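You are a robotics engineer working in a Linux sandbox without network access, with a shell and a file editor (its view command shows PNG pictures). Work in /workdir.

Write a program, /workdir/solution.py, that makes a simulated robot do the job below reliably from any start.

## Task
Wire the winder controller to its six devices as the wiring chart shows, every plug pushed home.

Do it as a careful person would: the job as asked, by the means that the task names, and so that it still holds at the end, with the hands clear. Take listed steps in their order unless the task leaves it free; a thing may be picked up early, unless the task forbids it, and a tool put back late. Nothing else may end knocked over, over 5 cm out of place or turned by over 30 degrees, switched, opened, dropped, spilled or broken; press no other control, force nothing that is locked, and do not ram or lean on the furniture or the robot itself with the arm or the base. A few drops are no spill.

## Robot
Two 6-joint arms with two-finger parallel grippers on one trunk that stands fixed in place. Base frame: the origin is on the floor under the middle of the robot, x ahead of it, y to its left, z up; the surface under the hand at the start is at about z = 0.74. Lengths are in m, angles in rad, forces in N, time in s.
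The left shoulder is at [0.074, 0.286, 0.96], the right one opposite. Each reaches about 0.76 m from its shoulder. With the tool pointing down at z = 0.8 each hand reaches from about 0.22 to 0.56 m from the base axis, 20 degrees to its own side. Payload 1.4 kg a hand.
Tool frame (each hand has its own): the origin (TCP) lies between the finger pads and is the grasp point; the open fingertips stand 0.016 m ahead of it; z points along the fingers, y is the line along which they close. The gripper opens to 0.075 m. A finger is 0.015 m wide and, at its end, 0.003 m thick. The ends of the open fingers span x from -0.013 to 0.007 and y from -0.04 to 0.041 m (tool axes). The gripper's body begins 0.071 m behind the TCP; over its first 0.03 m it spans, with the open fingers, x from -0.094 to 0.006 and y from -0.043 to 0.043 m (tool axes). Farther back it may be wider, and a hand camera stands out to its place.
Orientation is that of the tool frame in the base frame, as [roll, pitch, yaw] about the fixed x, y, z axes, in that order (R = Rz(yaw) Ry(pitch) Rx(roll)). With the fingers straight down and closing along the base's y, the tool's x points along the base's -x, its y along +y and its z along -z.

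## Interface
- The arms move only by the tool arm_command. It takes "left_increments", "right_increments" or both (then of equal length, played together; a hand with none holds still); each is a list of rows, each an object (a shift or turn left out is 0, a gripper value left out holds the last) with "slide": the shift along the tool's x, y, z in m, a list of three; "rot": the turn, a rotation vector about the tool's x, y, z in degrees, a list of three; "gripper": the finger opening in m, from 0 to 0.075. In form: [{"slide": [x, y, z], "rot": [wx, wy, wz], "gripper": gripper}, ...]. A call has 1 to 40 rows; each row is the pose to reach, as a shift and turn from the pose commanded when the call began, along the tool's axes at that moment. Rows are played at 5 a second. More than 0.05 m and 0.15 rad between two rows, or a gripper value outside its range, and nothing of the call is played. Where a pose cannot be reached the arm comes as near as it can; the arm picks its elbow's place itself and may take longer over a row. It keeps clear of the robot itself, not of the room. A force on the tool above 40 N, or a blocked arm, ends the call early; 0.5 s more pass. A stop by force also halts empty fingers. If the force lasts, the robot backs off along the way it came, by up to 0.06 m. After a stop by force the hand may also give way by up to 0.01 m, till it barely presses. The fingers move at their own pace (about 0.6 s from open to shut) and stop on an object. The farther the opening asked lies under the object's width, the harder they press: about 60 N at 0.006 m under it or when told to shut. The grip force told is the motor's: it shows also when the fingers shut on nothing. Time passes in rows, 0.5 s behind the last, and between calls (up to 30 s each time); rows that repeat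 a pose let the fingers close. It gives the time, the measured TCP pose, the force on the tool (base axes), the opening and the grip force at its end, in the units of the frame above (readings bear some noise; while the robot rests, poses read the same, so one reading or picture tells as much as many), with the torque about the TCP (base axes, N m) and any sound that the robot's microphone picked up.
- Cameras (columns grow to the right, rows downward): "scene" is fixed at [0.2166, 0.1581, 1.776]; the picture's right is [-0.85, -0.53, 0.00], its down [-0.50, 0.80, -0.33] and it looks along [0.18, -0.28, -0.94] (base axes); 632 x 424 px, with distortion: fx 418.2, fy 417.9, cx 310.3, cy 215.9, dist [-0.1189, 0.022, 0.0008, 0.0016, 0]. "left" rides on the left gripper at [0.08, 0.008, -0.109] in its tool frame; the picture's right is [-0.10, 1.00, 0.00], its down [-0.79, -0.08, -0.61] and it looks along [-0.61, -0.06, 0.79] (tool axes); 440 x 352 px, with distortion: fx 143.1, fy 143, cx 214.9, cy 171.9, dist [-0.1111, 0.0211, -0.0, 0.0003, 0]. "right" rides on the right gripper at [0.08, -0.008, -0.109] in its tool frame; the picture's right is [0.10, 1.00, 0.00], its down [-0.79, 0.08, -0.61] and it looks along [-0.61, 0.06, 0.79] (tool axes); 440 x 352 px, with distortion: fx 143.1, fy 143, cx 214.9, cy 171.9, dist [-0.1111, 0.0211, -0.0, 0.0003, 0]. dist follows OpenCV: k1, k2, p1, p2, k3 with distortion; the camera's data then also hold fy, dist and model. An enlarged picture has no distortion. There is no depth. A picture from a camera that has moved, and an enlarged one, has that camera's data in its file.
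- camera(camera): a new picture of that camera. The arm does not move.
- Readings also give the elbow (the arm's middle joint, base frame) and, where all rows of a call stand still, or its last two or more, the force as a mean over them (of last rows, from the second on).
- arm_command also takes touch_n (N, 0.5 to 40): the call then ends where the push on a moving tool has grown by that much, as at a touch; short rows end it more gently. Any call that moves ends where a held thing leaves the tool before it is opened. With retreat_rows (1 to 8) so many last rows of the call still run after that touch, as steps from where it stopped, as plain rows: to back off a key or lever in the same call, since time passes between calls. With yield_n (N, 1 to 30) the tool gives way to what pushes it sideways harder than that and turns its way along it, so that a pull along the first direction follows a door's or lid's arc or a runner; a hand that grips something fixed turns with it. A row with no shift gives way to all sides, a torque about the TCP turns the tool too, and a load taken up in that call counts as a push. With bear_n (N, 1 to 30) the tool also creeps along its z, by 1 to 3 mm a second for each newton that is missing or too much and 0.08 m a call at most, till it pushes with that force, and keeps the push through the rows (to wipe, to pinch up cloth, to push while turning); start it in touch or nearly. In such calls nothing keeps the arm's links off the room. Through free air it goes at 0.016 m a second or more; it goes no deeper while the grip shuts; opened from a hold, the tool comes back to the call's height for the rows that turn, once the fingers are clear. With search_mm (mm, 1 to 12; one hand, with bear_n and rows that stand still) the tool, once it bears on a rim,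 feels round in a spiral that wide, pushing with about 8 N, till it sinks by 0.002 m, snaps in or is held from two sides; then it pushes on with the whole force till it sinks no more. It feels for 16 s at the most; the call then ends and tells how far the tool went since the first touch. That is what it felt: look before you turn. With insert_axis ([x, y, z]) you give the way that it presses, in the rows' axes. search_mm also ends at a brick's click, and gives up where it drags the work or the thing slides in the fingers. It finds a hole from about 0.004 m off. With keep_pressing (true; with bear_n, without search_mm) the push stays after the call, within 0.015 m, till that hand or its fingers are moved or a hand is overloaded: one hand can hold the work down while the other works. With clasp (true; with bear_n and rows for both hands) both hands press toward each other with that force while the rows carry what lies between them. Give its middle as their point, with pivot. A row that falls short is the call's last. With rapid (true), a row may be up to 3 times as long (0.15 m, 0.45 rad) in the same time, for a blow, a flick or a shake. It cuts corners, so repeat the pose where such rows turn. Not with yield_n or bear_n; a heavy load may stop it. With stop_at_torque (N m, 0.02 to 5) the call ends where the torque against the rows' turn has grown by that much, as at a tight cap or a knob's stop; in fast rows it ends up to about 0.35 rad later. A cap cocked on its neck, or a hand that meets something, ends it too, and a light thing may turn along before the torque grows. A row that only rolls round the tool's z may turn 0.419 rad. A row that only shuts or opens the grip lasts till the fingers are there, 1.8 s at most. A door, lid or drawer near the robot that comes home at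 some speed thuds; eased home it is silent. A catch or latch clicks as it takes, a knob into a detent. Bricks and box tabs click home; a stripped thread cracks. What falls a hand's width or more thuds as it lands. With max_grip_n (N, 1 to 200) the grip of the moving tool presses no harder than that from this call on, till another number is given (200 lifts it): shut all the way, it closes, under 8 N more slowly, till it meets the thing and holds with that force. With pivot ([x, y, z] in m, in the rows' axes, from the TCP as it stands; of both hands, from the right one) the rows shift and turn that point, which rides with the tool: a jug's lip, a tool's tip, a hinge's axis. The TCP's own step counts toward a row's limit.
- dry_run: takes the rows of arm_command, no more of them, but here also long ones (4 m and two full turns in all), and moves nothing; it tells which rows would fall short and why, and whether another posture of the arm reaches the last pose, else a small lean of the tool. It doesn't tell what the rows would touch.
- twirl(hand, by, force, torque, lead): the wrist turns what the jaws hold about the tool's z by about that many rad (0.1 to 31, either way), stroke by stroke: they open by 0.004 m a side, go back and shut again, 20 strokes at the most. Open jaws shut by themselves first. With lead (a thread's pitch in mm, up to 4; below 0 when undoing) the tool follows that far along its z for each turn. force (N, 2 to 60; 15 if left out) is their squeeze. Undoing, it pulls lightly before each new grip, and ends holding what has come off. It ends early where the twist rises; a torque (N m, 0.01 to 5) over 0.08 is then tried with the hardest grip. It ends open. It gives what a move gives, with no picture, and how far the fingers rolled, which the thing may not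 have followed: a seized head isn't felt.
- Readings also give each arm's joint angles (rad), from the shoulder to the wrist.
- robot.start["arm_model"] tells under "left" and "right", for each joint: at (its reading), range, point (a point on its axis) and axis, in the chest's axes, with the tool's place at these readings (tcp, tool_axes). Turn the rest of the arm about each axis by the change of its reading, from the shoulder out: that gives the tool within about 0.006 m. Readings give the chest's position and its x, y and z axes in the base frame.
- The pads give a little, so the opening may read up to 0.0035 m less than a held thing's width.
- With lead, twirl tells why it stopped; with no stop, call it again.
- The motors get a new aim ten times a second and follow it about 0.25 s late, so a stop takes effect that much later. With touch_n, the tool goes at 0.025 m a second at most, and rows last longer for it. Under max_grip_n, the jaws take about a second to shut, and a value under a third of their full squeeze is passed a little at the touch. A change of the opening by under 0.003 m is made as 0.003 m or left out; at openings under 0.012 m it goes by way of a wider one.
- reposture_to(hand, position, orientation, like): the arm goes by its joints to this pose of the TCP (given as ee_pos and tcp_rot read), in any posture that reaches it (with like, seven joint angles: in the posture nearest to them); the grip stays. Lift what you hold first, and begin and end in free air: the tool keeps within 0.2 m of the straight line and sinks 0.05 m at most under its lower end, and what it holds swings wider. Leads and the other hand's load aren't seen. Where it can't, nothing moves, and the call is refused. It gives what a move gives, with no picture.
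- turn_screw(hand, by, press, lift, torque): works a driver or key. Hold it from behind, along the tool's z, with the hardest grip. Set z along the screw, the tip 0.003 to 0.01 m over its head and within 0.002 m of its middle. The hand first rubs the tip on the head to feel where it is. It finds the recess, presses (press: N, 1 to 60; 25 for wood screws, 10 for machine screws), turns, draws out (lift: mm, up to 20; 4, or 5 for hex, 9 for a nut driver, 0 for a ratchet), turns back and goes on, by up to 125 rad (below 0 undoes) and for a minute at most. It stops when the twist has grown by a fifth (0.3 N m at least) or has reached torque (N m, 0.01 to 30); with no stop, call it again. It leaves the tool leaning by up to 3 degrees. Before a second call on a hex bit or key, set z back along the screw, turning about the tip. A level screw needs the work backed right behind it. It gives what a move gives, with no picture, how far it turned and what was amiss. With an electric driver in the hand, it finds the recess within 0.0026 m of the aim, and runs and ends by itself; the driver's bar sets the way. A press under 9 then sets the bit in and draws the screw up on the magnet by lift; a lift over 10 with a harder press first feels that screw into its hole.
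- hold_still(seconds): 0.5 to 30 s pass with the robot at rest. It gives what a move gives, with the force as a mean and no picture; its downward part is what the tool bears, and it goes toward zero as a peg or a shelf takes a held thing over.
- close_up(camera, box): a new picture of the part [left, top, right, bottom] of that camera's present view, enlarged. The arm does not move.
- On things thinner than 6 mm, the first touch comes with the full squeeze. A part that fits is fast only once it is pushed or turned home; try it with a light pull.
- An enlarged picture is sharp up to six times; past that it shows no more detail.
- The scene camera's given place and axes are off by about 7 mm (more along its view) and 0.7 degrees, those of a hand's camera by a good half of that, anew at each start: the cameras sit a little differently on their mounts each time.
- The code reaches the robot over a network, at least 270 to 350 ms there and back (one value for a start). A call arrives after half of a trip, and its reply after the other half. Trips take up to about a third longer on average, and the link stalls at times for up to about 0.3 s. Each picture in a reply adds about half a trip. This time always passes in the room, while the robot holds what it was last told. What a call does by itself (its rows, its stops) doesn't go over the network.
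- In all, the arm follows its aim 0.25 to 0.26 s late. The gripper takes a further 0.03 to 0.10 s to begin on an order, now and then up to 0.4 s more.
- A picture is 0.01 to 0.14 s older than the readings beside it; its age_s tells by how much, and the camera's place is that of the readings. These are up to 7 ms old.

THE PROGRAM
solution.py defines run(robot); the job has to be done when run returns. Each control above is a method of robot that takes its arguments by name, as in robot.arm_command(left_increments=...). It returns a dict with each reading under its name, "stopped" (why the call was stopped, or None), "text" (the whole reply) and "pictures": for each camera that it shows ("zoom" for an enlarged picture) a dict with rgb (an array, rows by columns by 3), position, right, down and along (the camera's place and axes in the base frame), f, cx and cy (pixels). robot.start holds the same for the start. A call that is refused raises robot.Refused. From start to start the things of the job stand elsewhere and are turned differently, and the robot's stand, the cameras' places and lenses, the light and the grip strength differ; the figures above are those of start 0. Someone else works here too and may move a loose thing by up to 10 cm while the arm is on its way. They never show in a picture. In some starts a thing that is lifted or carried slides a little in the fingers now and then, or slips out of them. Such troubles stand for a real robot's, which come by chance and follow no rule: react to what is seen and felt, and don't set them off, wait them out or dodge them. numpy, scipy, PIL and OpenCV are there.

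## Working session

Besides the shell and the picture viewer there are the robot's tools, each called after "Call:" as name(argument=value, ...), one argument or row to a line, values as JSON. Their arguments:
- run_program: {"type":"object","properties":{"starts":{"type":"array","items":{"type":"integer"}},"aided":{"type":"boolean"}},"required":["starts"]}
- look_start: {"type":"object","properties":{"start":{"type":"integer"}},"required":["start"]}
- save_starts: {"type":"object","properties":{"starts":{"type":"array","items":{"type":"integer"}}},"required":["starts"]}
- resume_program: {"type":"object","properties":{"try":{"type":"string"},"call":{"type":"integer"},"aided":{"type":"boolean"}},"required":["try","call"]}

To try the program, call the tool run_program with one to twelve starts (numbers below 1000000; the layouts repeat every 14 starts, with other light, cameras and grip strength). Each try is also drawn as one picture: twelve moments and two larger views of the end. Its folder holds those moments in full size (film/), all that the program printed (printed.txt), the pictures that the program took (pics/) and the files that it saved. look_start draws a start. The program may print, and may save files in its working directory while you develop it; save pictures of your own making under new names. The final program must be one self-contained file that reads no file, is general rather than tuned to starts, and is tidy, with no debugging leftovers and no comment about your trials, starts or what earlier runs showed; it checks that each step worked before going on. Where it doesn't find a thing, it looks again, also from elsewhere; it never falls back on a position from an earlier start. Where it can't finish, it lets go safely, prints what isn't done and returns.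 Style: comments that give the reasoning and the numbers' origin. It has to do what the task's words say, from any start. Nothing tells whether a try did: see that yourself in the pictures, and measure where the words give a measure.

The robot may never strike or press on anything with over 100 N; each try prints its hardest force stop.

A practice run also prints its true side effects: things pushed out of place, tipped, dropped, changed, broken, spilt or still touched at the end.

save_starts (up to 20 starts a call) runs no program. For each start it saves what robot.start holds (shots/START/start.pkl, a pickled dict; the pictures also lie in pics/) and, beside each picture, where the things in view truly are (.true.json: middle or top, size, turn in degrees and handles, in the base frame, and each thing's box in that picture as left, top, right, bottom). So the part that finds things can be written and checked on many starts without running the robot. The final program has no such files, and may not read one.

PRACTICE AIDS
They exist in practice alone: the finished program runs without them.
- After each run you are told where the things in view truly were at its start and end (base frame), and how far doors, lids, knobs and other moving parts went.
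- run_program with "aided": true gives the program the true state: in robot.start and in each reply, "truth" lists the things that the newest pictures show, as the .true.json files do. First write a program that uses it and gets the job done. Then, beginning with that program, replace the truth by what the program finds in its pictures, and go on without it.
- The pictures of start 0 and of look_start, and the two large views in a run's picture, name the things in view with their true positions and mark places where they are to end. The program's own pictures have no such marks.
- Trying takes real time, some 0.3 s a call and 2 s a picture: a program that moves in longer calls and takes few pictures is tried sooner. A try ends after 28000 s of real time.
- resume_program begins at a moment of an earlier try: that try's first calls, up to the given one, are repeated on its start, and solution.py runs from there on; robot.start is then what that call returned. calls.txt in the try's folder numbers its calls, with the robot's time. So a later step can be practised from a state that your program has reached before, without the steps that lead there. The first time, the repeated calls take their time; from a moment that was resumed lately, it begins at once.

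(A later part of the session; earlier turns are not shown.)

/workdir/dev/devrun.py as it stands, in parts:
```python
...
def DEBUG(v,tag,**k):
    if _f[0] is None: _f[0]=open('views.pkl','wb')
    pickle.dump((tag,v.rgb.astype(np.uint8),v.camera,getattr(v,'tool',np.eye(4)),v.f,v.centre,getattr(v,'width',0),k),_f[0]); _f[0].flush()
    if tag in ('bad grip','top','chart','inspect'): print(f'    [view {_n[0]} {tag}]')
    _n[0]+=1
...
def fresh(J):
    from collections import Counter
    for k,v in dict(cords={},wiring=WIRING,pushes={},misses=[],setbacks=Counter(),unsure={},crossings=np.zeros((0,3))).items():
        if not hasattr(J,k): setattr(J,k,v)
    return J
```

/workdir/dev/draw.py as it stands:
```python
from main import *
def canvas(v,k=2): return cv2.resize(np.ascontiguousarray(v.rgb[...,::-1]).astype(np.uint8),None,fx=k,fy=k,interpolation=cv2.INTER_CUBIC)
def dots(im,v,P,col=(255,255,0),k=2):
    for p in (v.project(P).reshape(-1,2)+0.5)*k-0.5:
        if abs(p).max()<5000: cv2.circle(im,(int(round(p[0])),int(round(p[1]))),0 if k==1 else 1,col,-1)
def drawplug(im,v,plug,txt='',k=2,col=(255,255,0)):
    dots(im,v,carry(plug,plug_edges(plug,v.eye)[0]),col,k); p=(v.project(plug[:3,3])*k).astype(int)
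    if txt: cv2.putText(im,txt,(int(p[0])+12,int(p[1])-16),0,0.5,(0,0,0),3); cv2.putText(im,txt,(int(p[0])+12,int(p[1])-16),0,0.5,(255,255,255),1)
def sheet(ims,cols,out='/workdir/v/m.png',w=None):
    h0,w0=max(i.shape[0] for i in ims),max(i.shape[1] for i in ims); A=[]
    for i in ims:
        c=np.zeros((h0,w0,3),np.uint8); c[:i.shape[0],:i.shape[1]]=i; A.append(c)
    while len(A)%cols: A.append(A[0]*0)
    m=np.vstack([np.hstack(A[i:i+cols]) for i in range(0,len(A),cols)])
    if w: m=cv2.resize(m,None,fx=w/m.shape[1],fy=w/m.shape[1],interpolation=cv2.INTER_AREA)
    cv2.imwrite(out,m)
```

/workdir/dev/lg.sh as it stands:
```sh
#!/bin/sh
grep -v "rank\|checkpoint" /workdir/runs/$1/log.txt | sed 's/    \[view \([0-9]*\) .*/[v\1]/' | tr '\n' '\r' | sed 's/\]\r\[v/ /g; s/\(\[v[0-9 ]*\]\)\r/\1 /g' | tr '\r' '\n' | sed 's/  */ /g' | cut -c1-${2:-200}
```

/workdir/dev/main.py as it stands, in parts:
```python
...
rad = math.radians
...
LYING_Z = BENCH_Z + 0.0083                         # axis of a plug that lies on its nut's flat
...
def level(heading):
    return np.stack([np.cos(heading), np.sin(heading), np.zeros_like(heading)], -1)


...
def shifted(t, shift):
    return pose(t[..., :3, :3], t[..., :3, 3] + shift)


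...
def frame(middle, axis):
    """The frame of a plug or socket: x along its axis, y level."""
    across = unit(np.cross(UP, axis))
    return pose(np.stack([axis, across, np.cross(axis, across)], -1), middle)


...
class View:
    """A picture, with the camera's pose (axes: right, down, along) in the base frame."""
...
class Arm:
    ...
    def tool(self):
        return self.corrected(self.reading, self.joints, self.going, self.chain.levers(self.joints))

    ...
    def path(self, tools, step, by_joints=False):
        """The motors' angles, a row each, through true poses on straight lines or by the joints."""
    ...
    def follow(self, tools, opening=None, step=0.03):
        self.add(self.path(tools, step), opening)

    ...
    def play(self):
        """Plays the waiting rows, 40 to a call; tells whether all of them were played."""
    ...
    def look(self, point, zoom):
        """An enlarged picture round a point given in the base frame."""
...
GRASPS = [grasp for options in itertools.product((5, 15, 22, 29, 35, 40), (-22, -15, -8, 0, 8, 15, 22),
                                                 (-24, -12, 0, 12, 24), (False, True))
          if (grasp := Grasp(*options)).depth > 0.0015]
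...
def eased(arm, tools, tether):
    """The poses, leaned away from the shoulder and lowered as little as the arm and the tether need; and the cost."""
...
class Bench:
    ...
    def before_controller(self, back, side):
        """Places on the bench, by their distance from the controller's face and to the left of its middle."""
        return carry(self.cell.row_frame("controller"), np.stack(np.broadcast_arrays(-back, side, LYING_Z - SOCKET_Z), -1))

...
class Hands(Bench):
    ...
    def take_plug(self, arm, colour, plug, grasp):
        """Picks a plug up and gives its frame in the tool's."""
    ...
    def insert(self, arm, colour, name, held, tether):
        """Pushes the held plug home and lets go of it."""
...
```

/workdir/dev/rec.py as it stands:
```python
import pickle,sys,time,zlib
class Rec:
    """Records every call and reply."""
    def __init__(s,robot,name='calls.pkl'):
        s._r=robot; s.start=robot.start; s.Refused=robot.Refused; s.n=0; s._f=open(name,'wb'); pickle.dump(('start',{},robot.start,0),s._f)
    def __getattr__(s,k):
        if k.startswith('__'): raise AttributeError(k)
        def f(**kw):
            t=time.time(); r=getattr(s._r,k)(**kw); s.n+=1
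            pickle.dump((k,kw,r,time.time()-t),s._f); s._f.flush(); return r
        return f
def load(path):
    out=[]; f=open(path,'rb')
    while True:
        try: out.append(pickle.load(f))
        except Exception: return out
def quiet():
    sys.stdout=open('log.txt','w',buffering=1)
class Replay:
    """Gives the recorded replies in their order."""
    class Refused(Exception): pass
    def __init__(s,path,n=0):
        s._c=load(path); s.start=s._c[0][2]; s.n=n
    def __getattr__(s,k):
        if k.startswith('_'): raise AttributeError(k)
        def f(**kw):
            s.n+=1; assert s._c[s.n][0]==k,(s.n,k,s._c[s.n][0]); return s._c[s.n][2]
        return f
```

View /workdir/v/m.png

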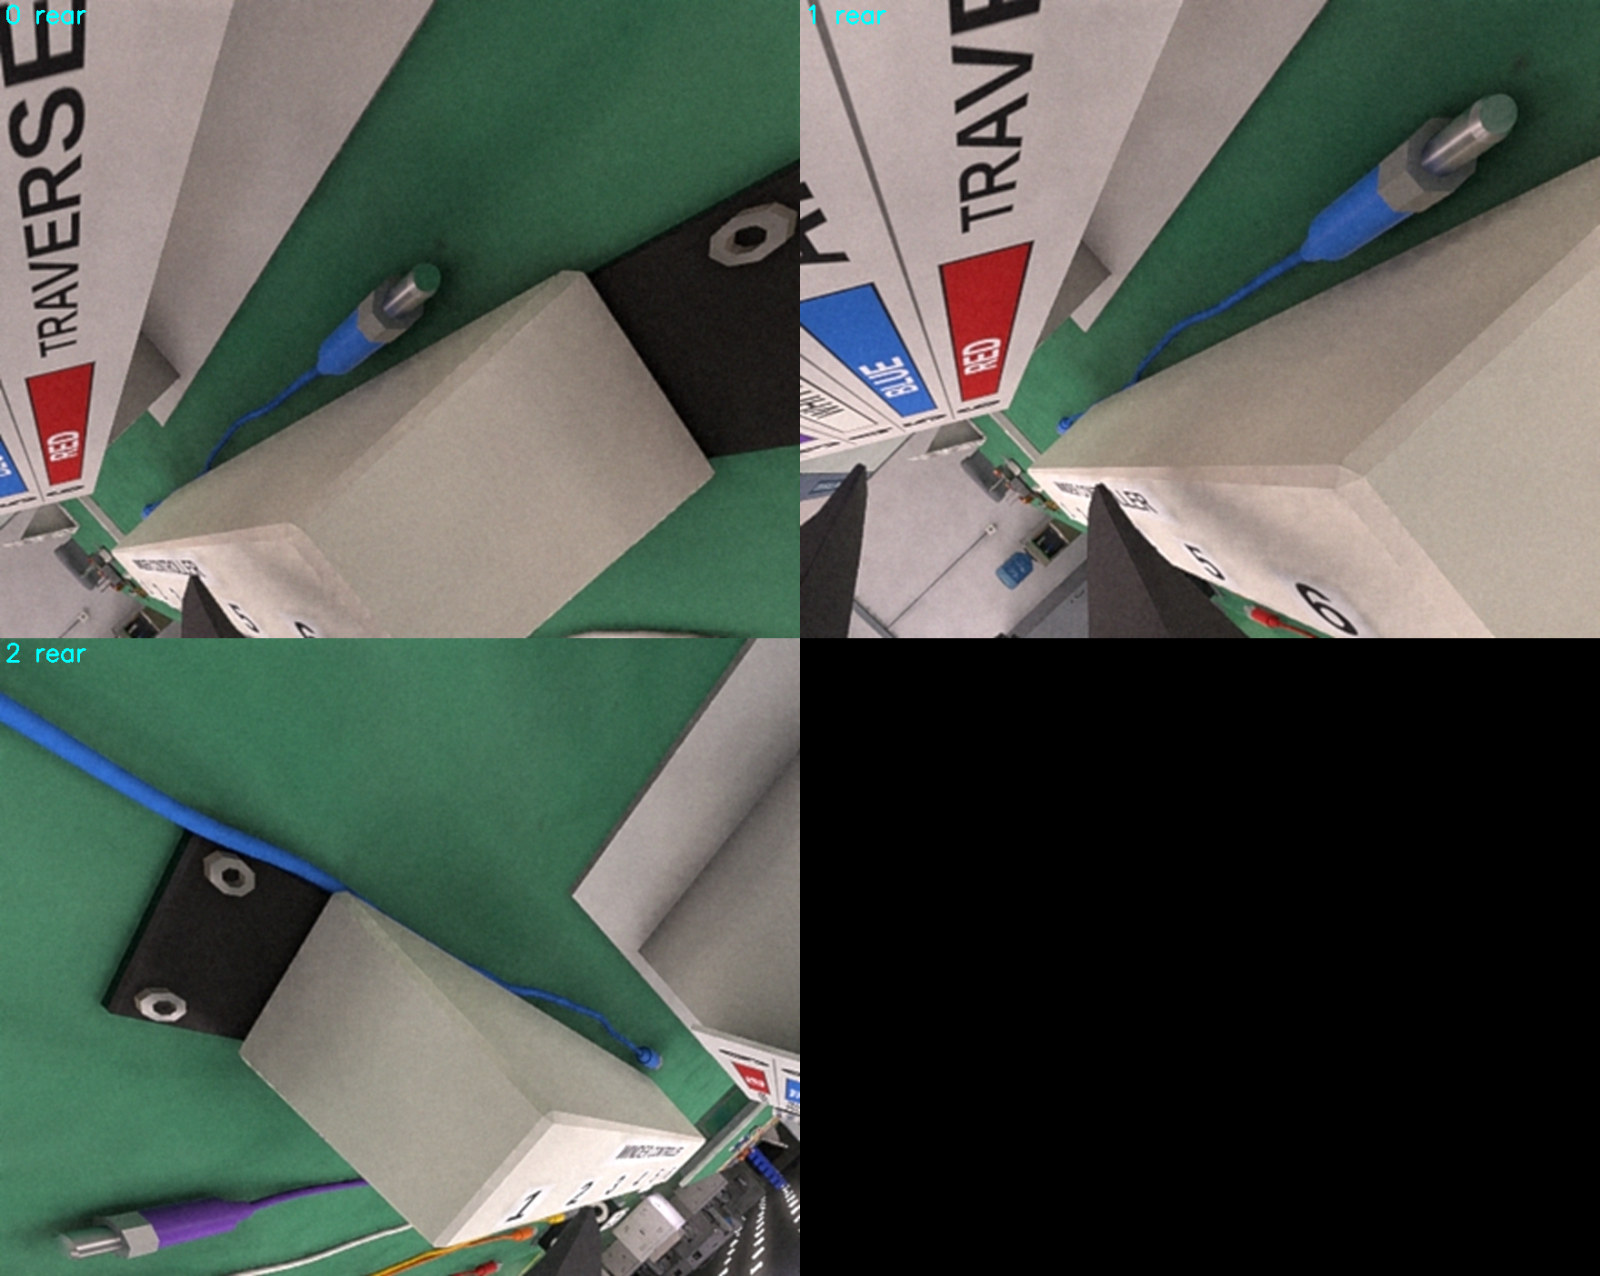

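```bash
cd /workdir && cat > solution.py <<'EOF'
import sys
sys.path.insert(0,'/workdir/dev')
from devrun import *
def run(robot):
    robot=rec.Rec(robot); rec.quiet()
    J=fresh(ck.load('/workdir/runs/024_start24/s0.ck',robot)); robot.n=28
    arm=J.left
    plug=J.lying['blue'][0] if J.lying['blue'] else frame(np.array([0.5868,0.23,LYING_Z]),level(rad(98)))
    J.lying['blue']=[plug]
    g=[g for g in GRASPS if g.flipped and abs(g.tilt-rad(29))<0.01 and g.roll==0 and g.swing==0][0]
    held=J.take_plug(arm,'blue',plug,g); arm.play(); t0=arm.end
    def st(tag): print(tag,np.round(arm.tool[:3,3],3),arm.force,arm.width,arm.heard,arm.hitch,arm.reply['time'])
    st('up')
    for d in ([0.04,0,-0.01],[0.08,-0.01,-0.01],[0.11,-0.01,-0.01],[0.13,-0.01,-0.01],[0.15,-0.01,-0.01],[0.15,0.02,-0.01]):
        t,c=eased(arm,shifted(t0,d),None); print('aim',np.round(t[:3,3],3),c)
        if c>50: continue
        arm.follow([t],step=0.015); ok=arm.play(); st('')
        if not ok: break
    DEBUG(arm.look(J.before_controller(-0.07,0.18),1.5),'peeled')
    v=View(robot.close_up(camera='scene',box=[200,50,400,184])['pictures']['zoom']); DEBUG(v,'scene')
    for d in ([0.08,-0.01,0.1],[0.05,-0.01,0.2],[0.0,-0.01,0.3]):
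        t,c=eased(arm,shifted(t0,d),None); print('aim',np.round(t[:3,3],3),c)
        if c>50: continue
        arm.follow([t],step=0.025); ok=arm.play(); st('')
        if not ok: break
    v=View(robot.close_up(camera='scene',box=[200,50,400,184])['pictures']['zoom']); DEBUG(v,'scene')
EOF
```

```text
(no output)
```

Call:
resume_program(
  try="024_start24",
  call=28,
)

```text
start 24: the program ran to its end; ended at 75 s after 17 calls; force stops 0; side effects: cw blue lead a is still touched; picture: runs/027_start24/film.png
truly, at the start (base frame, m): orange lead middle [0.313, -0.107, 0.743]; orange plug middle [0.313, 0.127, 0.748], turned 0.0 degrees; orange plug middle [0.312, -0.341, 0.748], turned 180.0 degrees; purple lead middle [0.416, -0.151, 0.744]; purple plug middle [0.432, 0.08, 0.748], turned 11.0 degrees; purple plug middle [0.4, -0.382, 0.748], turned -169.0 degrees; yellow lead middle [0.326, -0.182, 0.743]; yellow plug middle [0.321, 0.052, 0.748], turned 1.0 degrees; yellow plug middle [0.33, -0.416, 0.748], turned -179.0 degrees; red lead middle [0.252, -0.093, 0.743]; red plug middle [0.26, 0.141, 0.748], turned -2.0 degrees; red plug middle [0.242, -0.326, 0.748], turned 178.0 degrees; blue lead middle [0.595, 0.0, 0.744]; blue plug middle [0.582, 0.234, 0.749], turned 8.0 degrees; white lead middle [0.408, -0.133, 0.743]; white plug middle [0.372, 0.095, 0.748], turned 0.0 degrees
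truly, at the end (base frame, m): orange lead middle [0.313, -0.107, 0.743]; orange plug middle [0.313, 0.127, 0.748], turned 0.0 degrees; orange plug middle [0.312, -0.341, 0.748], turned 180.0 degrees; purple lead middle [0.416, -0.151, 0.744]; purple plug middle [0.432, 0.08, 0.748], turned 11.0 degrees; purple plug middle [0.4, -0.382, 0.748], turned -169.0 degrees; yellow lead middle [0.326, -0.182, 0.743]; yellow plug middle [0.321, 0.052, 0.748], turned 1.0 degrees; yellow plug middle [0.33, -0.416, 0.748], turned -179.0 degrees; red lead middle [0.252, -0.093, 0.743]; red plug middle [0.26, 0.141, 0.748], turned -2.0 degrees; red plug middle [0.242, -0.326, 0.748], turned 178.0 degrees; blue lead middle [0.598, 0.104, 0.904]; blue plug middle [0.573, 0.231, 1.07], turned 13.0 degrees; white lead middle [0.408, -0.133, 0.743]; white plug middle [0.372, 0.095, 0.748], turned 0.0 degrees
```

```bash
cd /workdir && cat runs/027_start24/log.txt; python3 dev/showv.py runs/027_start24/views.pkl 2 0:4 : 1300
```

```text
  plug [583.4 231.1 748.8] moved [-3.  -4.   2.5]
  down [-6.  -0.4 -0.9] short -4.9 width 15.0 
up [0.57  0.223 0.787] [-0.7 -1.5 -4.5] 0.015  None 58.1
aim [0.61  0.223 0.777] 0.25
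 [0.602 0.223 0.77 ] [11.   0.7 -2.2] 0.015  None 59.5
aim [0.65  0.213 0.777] 0.25
 [0.636 0.212 0.768] [-11.4   0.8  -0.5] 0.015  None 61.1
aim [0.68  0.213 0.777] 0.5
 [0.657 0.202 0.761] [ 7.5 -1.5 -2.2] 0.015  None 62.6
aim [0.7   0.213 0.777] 0.5
 [0.671 0.197 0.76 ] [-8.  -1.3  0.7] 0.015  None 64.2
aim [0.72  0.213 0.777] 0.75
 [0.691 0.189 0.759] [-8.7 -1.8  4.1] 0.0147  None 65.8
aim [0.72  0.243 0.777] 0.75
 [0.69  0.195 0.759] [-14.9  -5.5   2.4] 0.0147  None 67.6
aim [0.65  0.213 0.887] 0.5
 [0.621 0.201 0.846] [ 5.7 -6.9 -8.3] 0.0147  None 70.7
aim [0.62  0.213 0.987] 0.5
 [0.621 0.235 1.016] [-3.2 -0.3  1.8] 0.0147  None 72.8
aim [0.57  0.213 1.087] 0.5
 [0.569 0.223 1.079] [-2.2  0.9 -2.5] 0.0147  None 74.6
```

View /workdir/v/m.png

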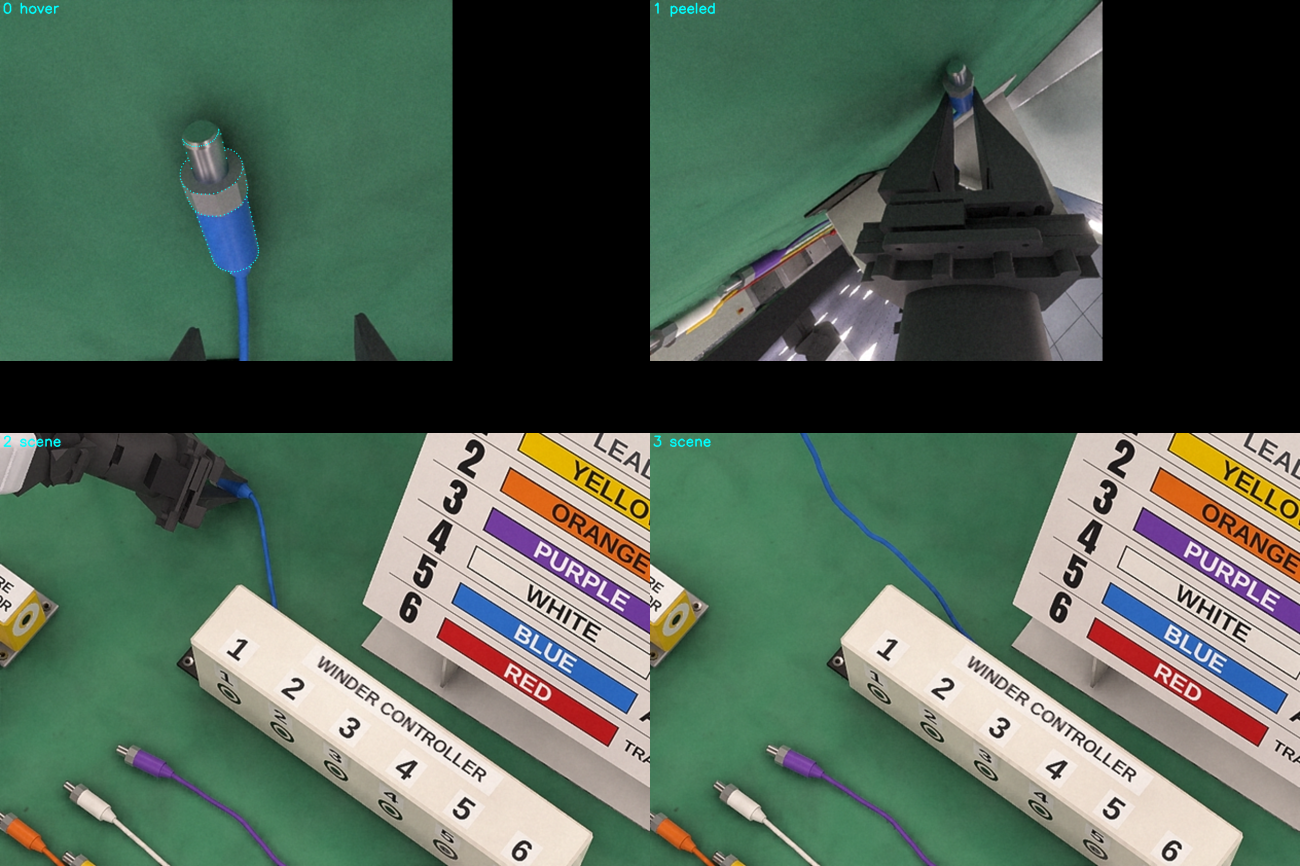

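```bash
cd /workdir && dev/lg.sh 024_start17 | sed -n '/v17 18/,/v43 44/p' | cut -c1-150; python3 dev/showv.py runs/024_start17/views.pkl 3 19,20,21,23,34,35
```

```text
[v17 18] Connection purple right cost 8.5 [ 40. 0. -12.] False ('left', 1) [0.43 0.109] 116 spot [ 0.4262 -0.1731 0.7483] t 204.7
 plug [426.4 110.9 749.6] moved [-3.3 1.4 1.5]
 down [-0.2 -1.4 0.1] short -0.6 width 15.1 
 in hand [ 1.1 -0.1 -0.1] [-0. -0.2 -0.6] 0.78 0.0149
 socket [0. 1.8 2.2] 0.91 depth -8.3
 before: tip [-4.6 0.2 -5.3] rot [ 0.2 0. -0.1] F [-8.6 4.2 0.4] 
 drive 24: tip [3.7 4.6 1.7] rot [ 0.9 1.5 -0.1] F [ 5.6 -6.1 1.1] 
 drive 29: tip [3.4 6.2 3.4] rot [0.9 1.3 0.3] F [-3.3 0.6 -0.2] 
 pull 2: tip [-6.4 -1.1 -4.5] rot [ 0.4 1.6 -0.8] F [-11.2 7.8 0.3] 
 in hand [-0.2 0.2 0.1] [ 0. -0.1 0.6] 0.83 0.0149
 socket [ 0. -2. 1.] 0.92 depth -13.5
 before: tip [-2.4 -3.9 7.5] rot [-0.6 -0.7 -0.3] F [-9. 3.8 -0.5] 
 drive 24: tip [3.6 5.2 6.7] rot [ 0.9 1.6 -0. ] F [-2.9 0.7 -0.2] 
 drive 29: tip [3.1 6.5 7.4] rot [0.6 0.8 0.5] F [-4.8 1.2 -0.2] 
 pull 2: tip [-5.3 -1.1 0.7] rot [ 0.1 0.7 -0.9] F [-10.5 7.1 1. ] 
 in hand [0.1 0. 0.2] [ 0. -0.9 0.3] 0.80 0.0149
 socket [ 0. 0. -0.2] 0.91 depth -10.9
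 before: tip [-4.2 -2.1 8.3] rot [-0.4 -0.8 -0.1] F [-2.4 0.2 0.1] 
 drive 24: tip [ 3.8 -0.8 2.9] rot [ 0.2 0.8 -0.3] F [-6.9 1.3 1.8] 
 drive 29: tip [3.8 0.3 2.8] rot [0.2 0.9 0. ] F [-11. 3.2 0.1] 
 pull 2: tip [-3.9 -3. -2.4] rot [-0.1 0.8 -0.8] F [-11.6 6.6 1.2] 
 in hand [-0.1 0.1 -0.3] [-0. 0.9 0.1] 0.89 0.0149
 socket [ 0. -0.4 -0.2] 0.91 depth -13.1
 before: tip [-2.3 -2.7 7.8] rot [-0.2 -0.5 -0.2] F [-9.8 5.7 1. ] 
 drive 24: tip [3.4 2.8 4.6] rot [0.6 0.9 0.3] F [-11.9 4. 2.2] 
 drive 29: tip [3. 3.5 4.2] rot [0.4 0.9 0.2] F [-8.5 3.6 -0.1] 
 pull 2: tip [-7.6 -4.1 -5.5] rot [ 0.1 1.5 -0.9] F [-11.2 7.2 0.7] 
Trouble: the purple plug did not go home
[v24 25] Connection yellow right cost 11.5 [35. 0. 0.] False ('controller', 0) [ 0.397 -0.333] -81 spot [ 0.276 -0.2325 0.7483] t 304.4
 plug [ 393.8 -335.2 749.4] moved [-3.4 -2.4 1.9]
 down [ 0.7 -1. 0.5] short -0.2 width 14.9 
 in hand [-1.5 0.1 -0.2] [ 0. -0.2 0.2] 0.97 0.0149
 socket [0. 1. 2.6] 0.97 depth -5.6
 before: tip [-3.9 -0.3 -3.2] rot [-0. 0.2 0.3] F [-8.3 -9. 1.8] 
 drive 24: tip [15.1 -1.6 -0.5] rot [ 0.6 1.4 -0.4] F [-1.2 -0.5 -0.2] snap 
[v28 29] Connection yellow left cost 2.4 [29. 0. 0.] False ('left', 2) [ 0.306 -0.17 ] -53 spot None t 340.9
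 plug [ 304.3 -170.7 747.4] moved [-2.2 -1.2 0.8]
 down [ 0.9 2.4 -0.2] short 0.6 width 14.6 
 in hand [ 0.7 -0.1 0.2] [-0. -0.5 0.1] 0.99 0.0146
 socket [ 0. 1.2 -0.4] 0.94 depth -6.8
 before: tip [-2.5 -0.8 1.7] rot [-0.3 -0.3 -0.3] F [-2.4 -3.8 -0.6] 
 drive 24: tip [16.2 0.9 0.6] rot [-0.3 -0.3 0.5] F [ 0.5 0.1 -3. ] snap 
[v32 33] Connection blue left cost 14.3 [ 35. 8. -12.] False ('controller', 4) [0.532 0.284] 79 spot [0.3375 0.1672 0.7483] t 377.5
 plug [530.1 288.4 746.6] moved [-1.5 4.3 -0.4]
 down [-2.7 -3.4 -1.3] short -2.6 width 14.6 
 other fit 0.51
 in hand [ 1.4 0.3 -0.6] [ 0. -2.5 0.5] 0.24 0.0142
 socket [0. 0.6 2.2] 0.37 depth -7.1
 before: tip [-3.9 0.4 -3.2] rot [ 0.3 0.1 -0. ] F [-7.2 7.7 0.2] 
 drive 24: tip [15.9 10.7 2.5] rot [ 1.5 -1. 1.2] F [ 1.1 -2.5 -0.1] 
 drive 29: tip [18.2 9.8 2.6] rot [ 1.5 -0.7 1.4] F [-9.7 10.6 0.9] 
 drive 33: tip [18.5 10.2 7.4] rot [ 0.6 -0.8 1.6] F [ 0.7 -1.2 -0.4] 
[v36 37 38] inspect {('controller', 4): []}
[v39 40] Connection blue right cost 6.1 [35. 8. 0.] False ('right', 1) [ 0.458 -0.172] -61 spot [0.3221 0.0673 0.7483] t 436.0
 plug [ 454.1 -173.7 750.3] moved [-3.5 -2. 2.8]
 down [-2.8 -1.8 -1.1] short -4.5 width 14.8 
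 in hand [-0.7 0.3 -0.1] [-0. 3.2 0.5] 0.88 0.0148
 socket [0. 0. 0.] 0.00 depth -99.3
Trouble: the right hand was stopped on its way: stopped in row 8 (right hand): the arm was blocked; the commanded pose is now the measured one
[v43 44] Connection red right cost 5.8 [29. 0. 0.] False ('right', 2) [ 0.301 -0.31 ] -79 spot [0.3221 0.0673 0.7483] t 472.7
```

View /workdir/v/m.png

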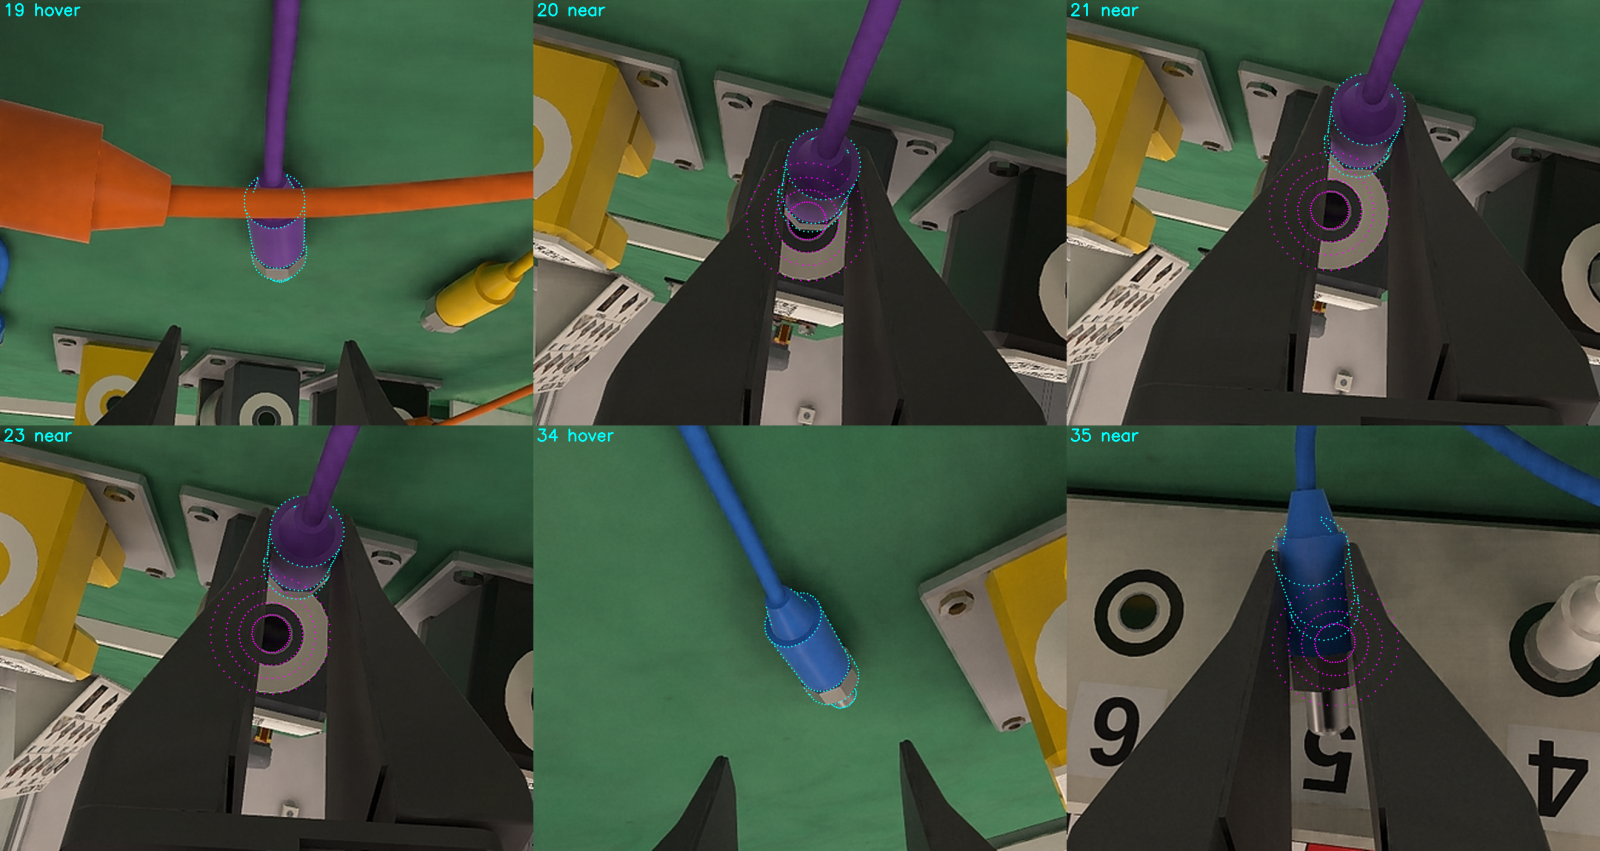

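```bash
cd /workdir; ls; wc -l src/*.py; cat dev/build.sh; cat dev/full.py
```

```text
dev
pics
runs
shots
solution.py
src
src_v1
src_v2
src_v3
src_v4
src_v5
start0
v
   239 src/10_base.py
   202 src/20_arm.py
    96 src/30_rings.py
   101 src/35_cell.py
   228 src/40_plugs.py
    70 src/45_cords.py
   108 src/47_chart.py
   182 src/50_space.py
   238 src/60_bench.py
   222 src/70_hands.py
   211 src/80_job.py
   143 src/90_run.py
  2040 total
#!/bin/sh
cd /workdir; python - <<'PY'
import glob
parts=[open(f).read().strip('\n') for f in sorted(glob.glob('src/*.py'))]
s='\n\n\n'.join(parts)+'\n'
open('dev/main.py','w').write(s)
open('dev/final.py','w').write(''.join(l for l in s.splitlines(True) if not l.rstrip().endswith('# dbg')))
PY
import sys
sys.path.insert(0,'/workdir/dev')
from devrun import *
def run(robot):
    robot=rec.Rec(robot); rec.quiet()
    J=Job(robot); J.work(); ck.save(J,'end')
    print('wiring right' if J.wiring==WIRING else ('WIRING WRONG',J.wiring))
```

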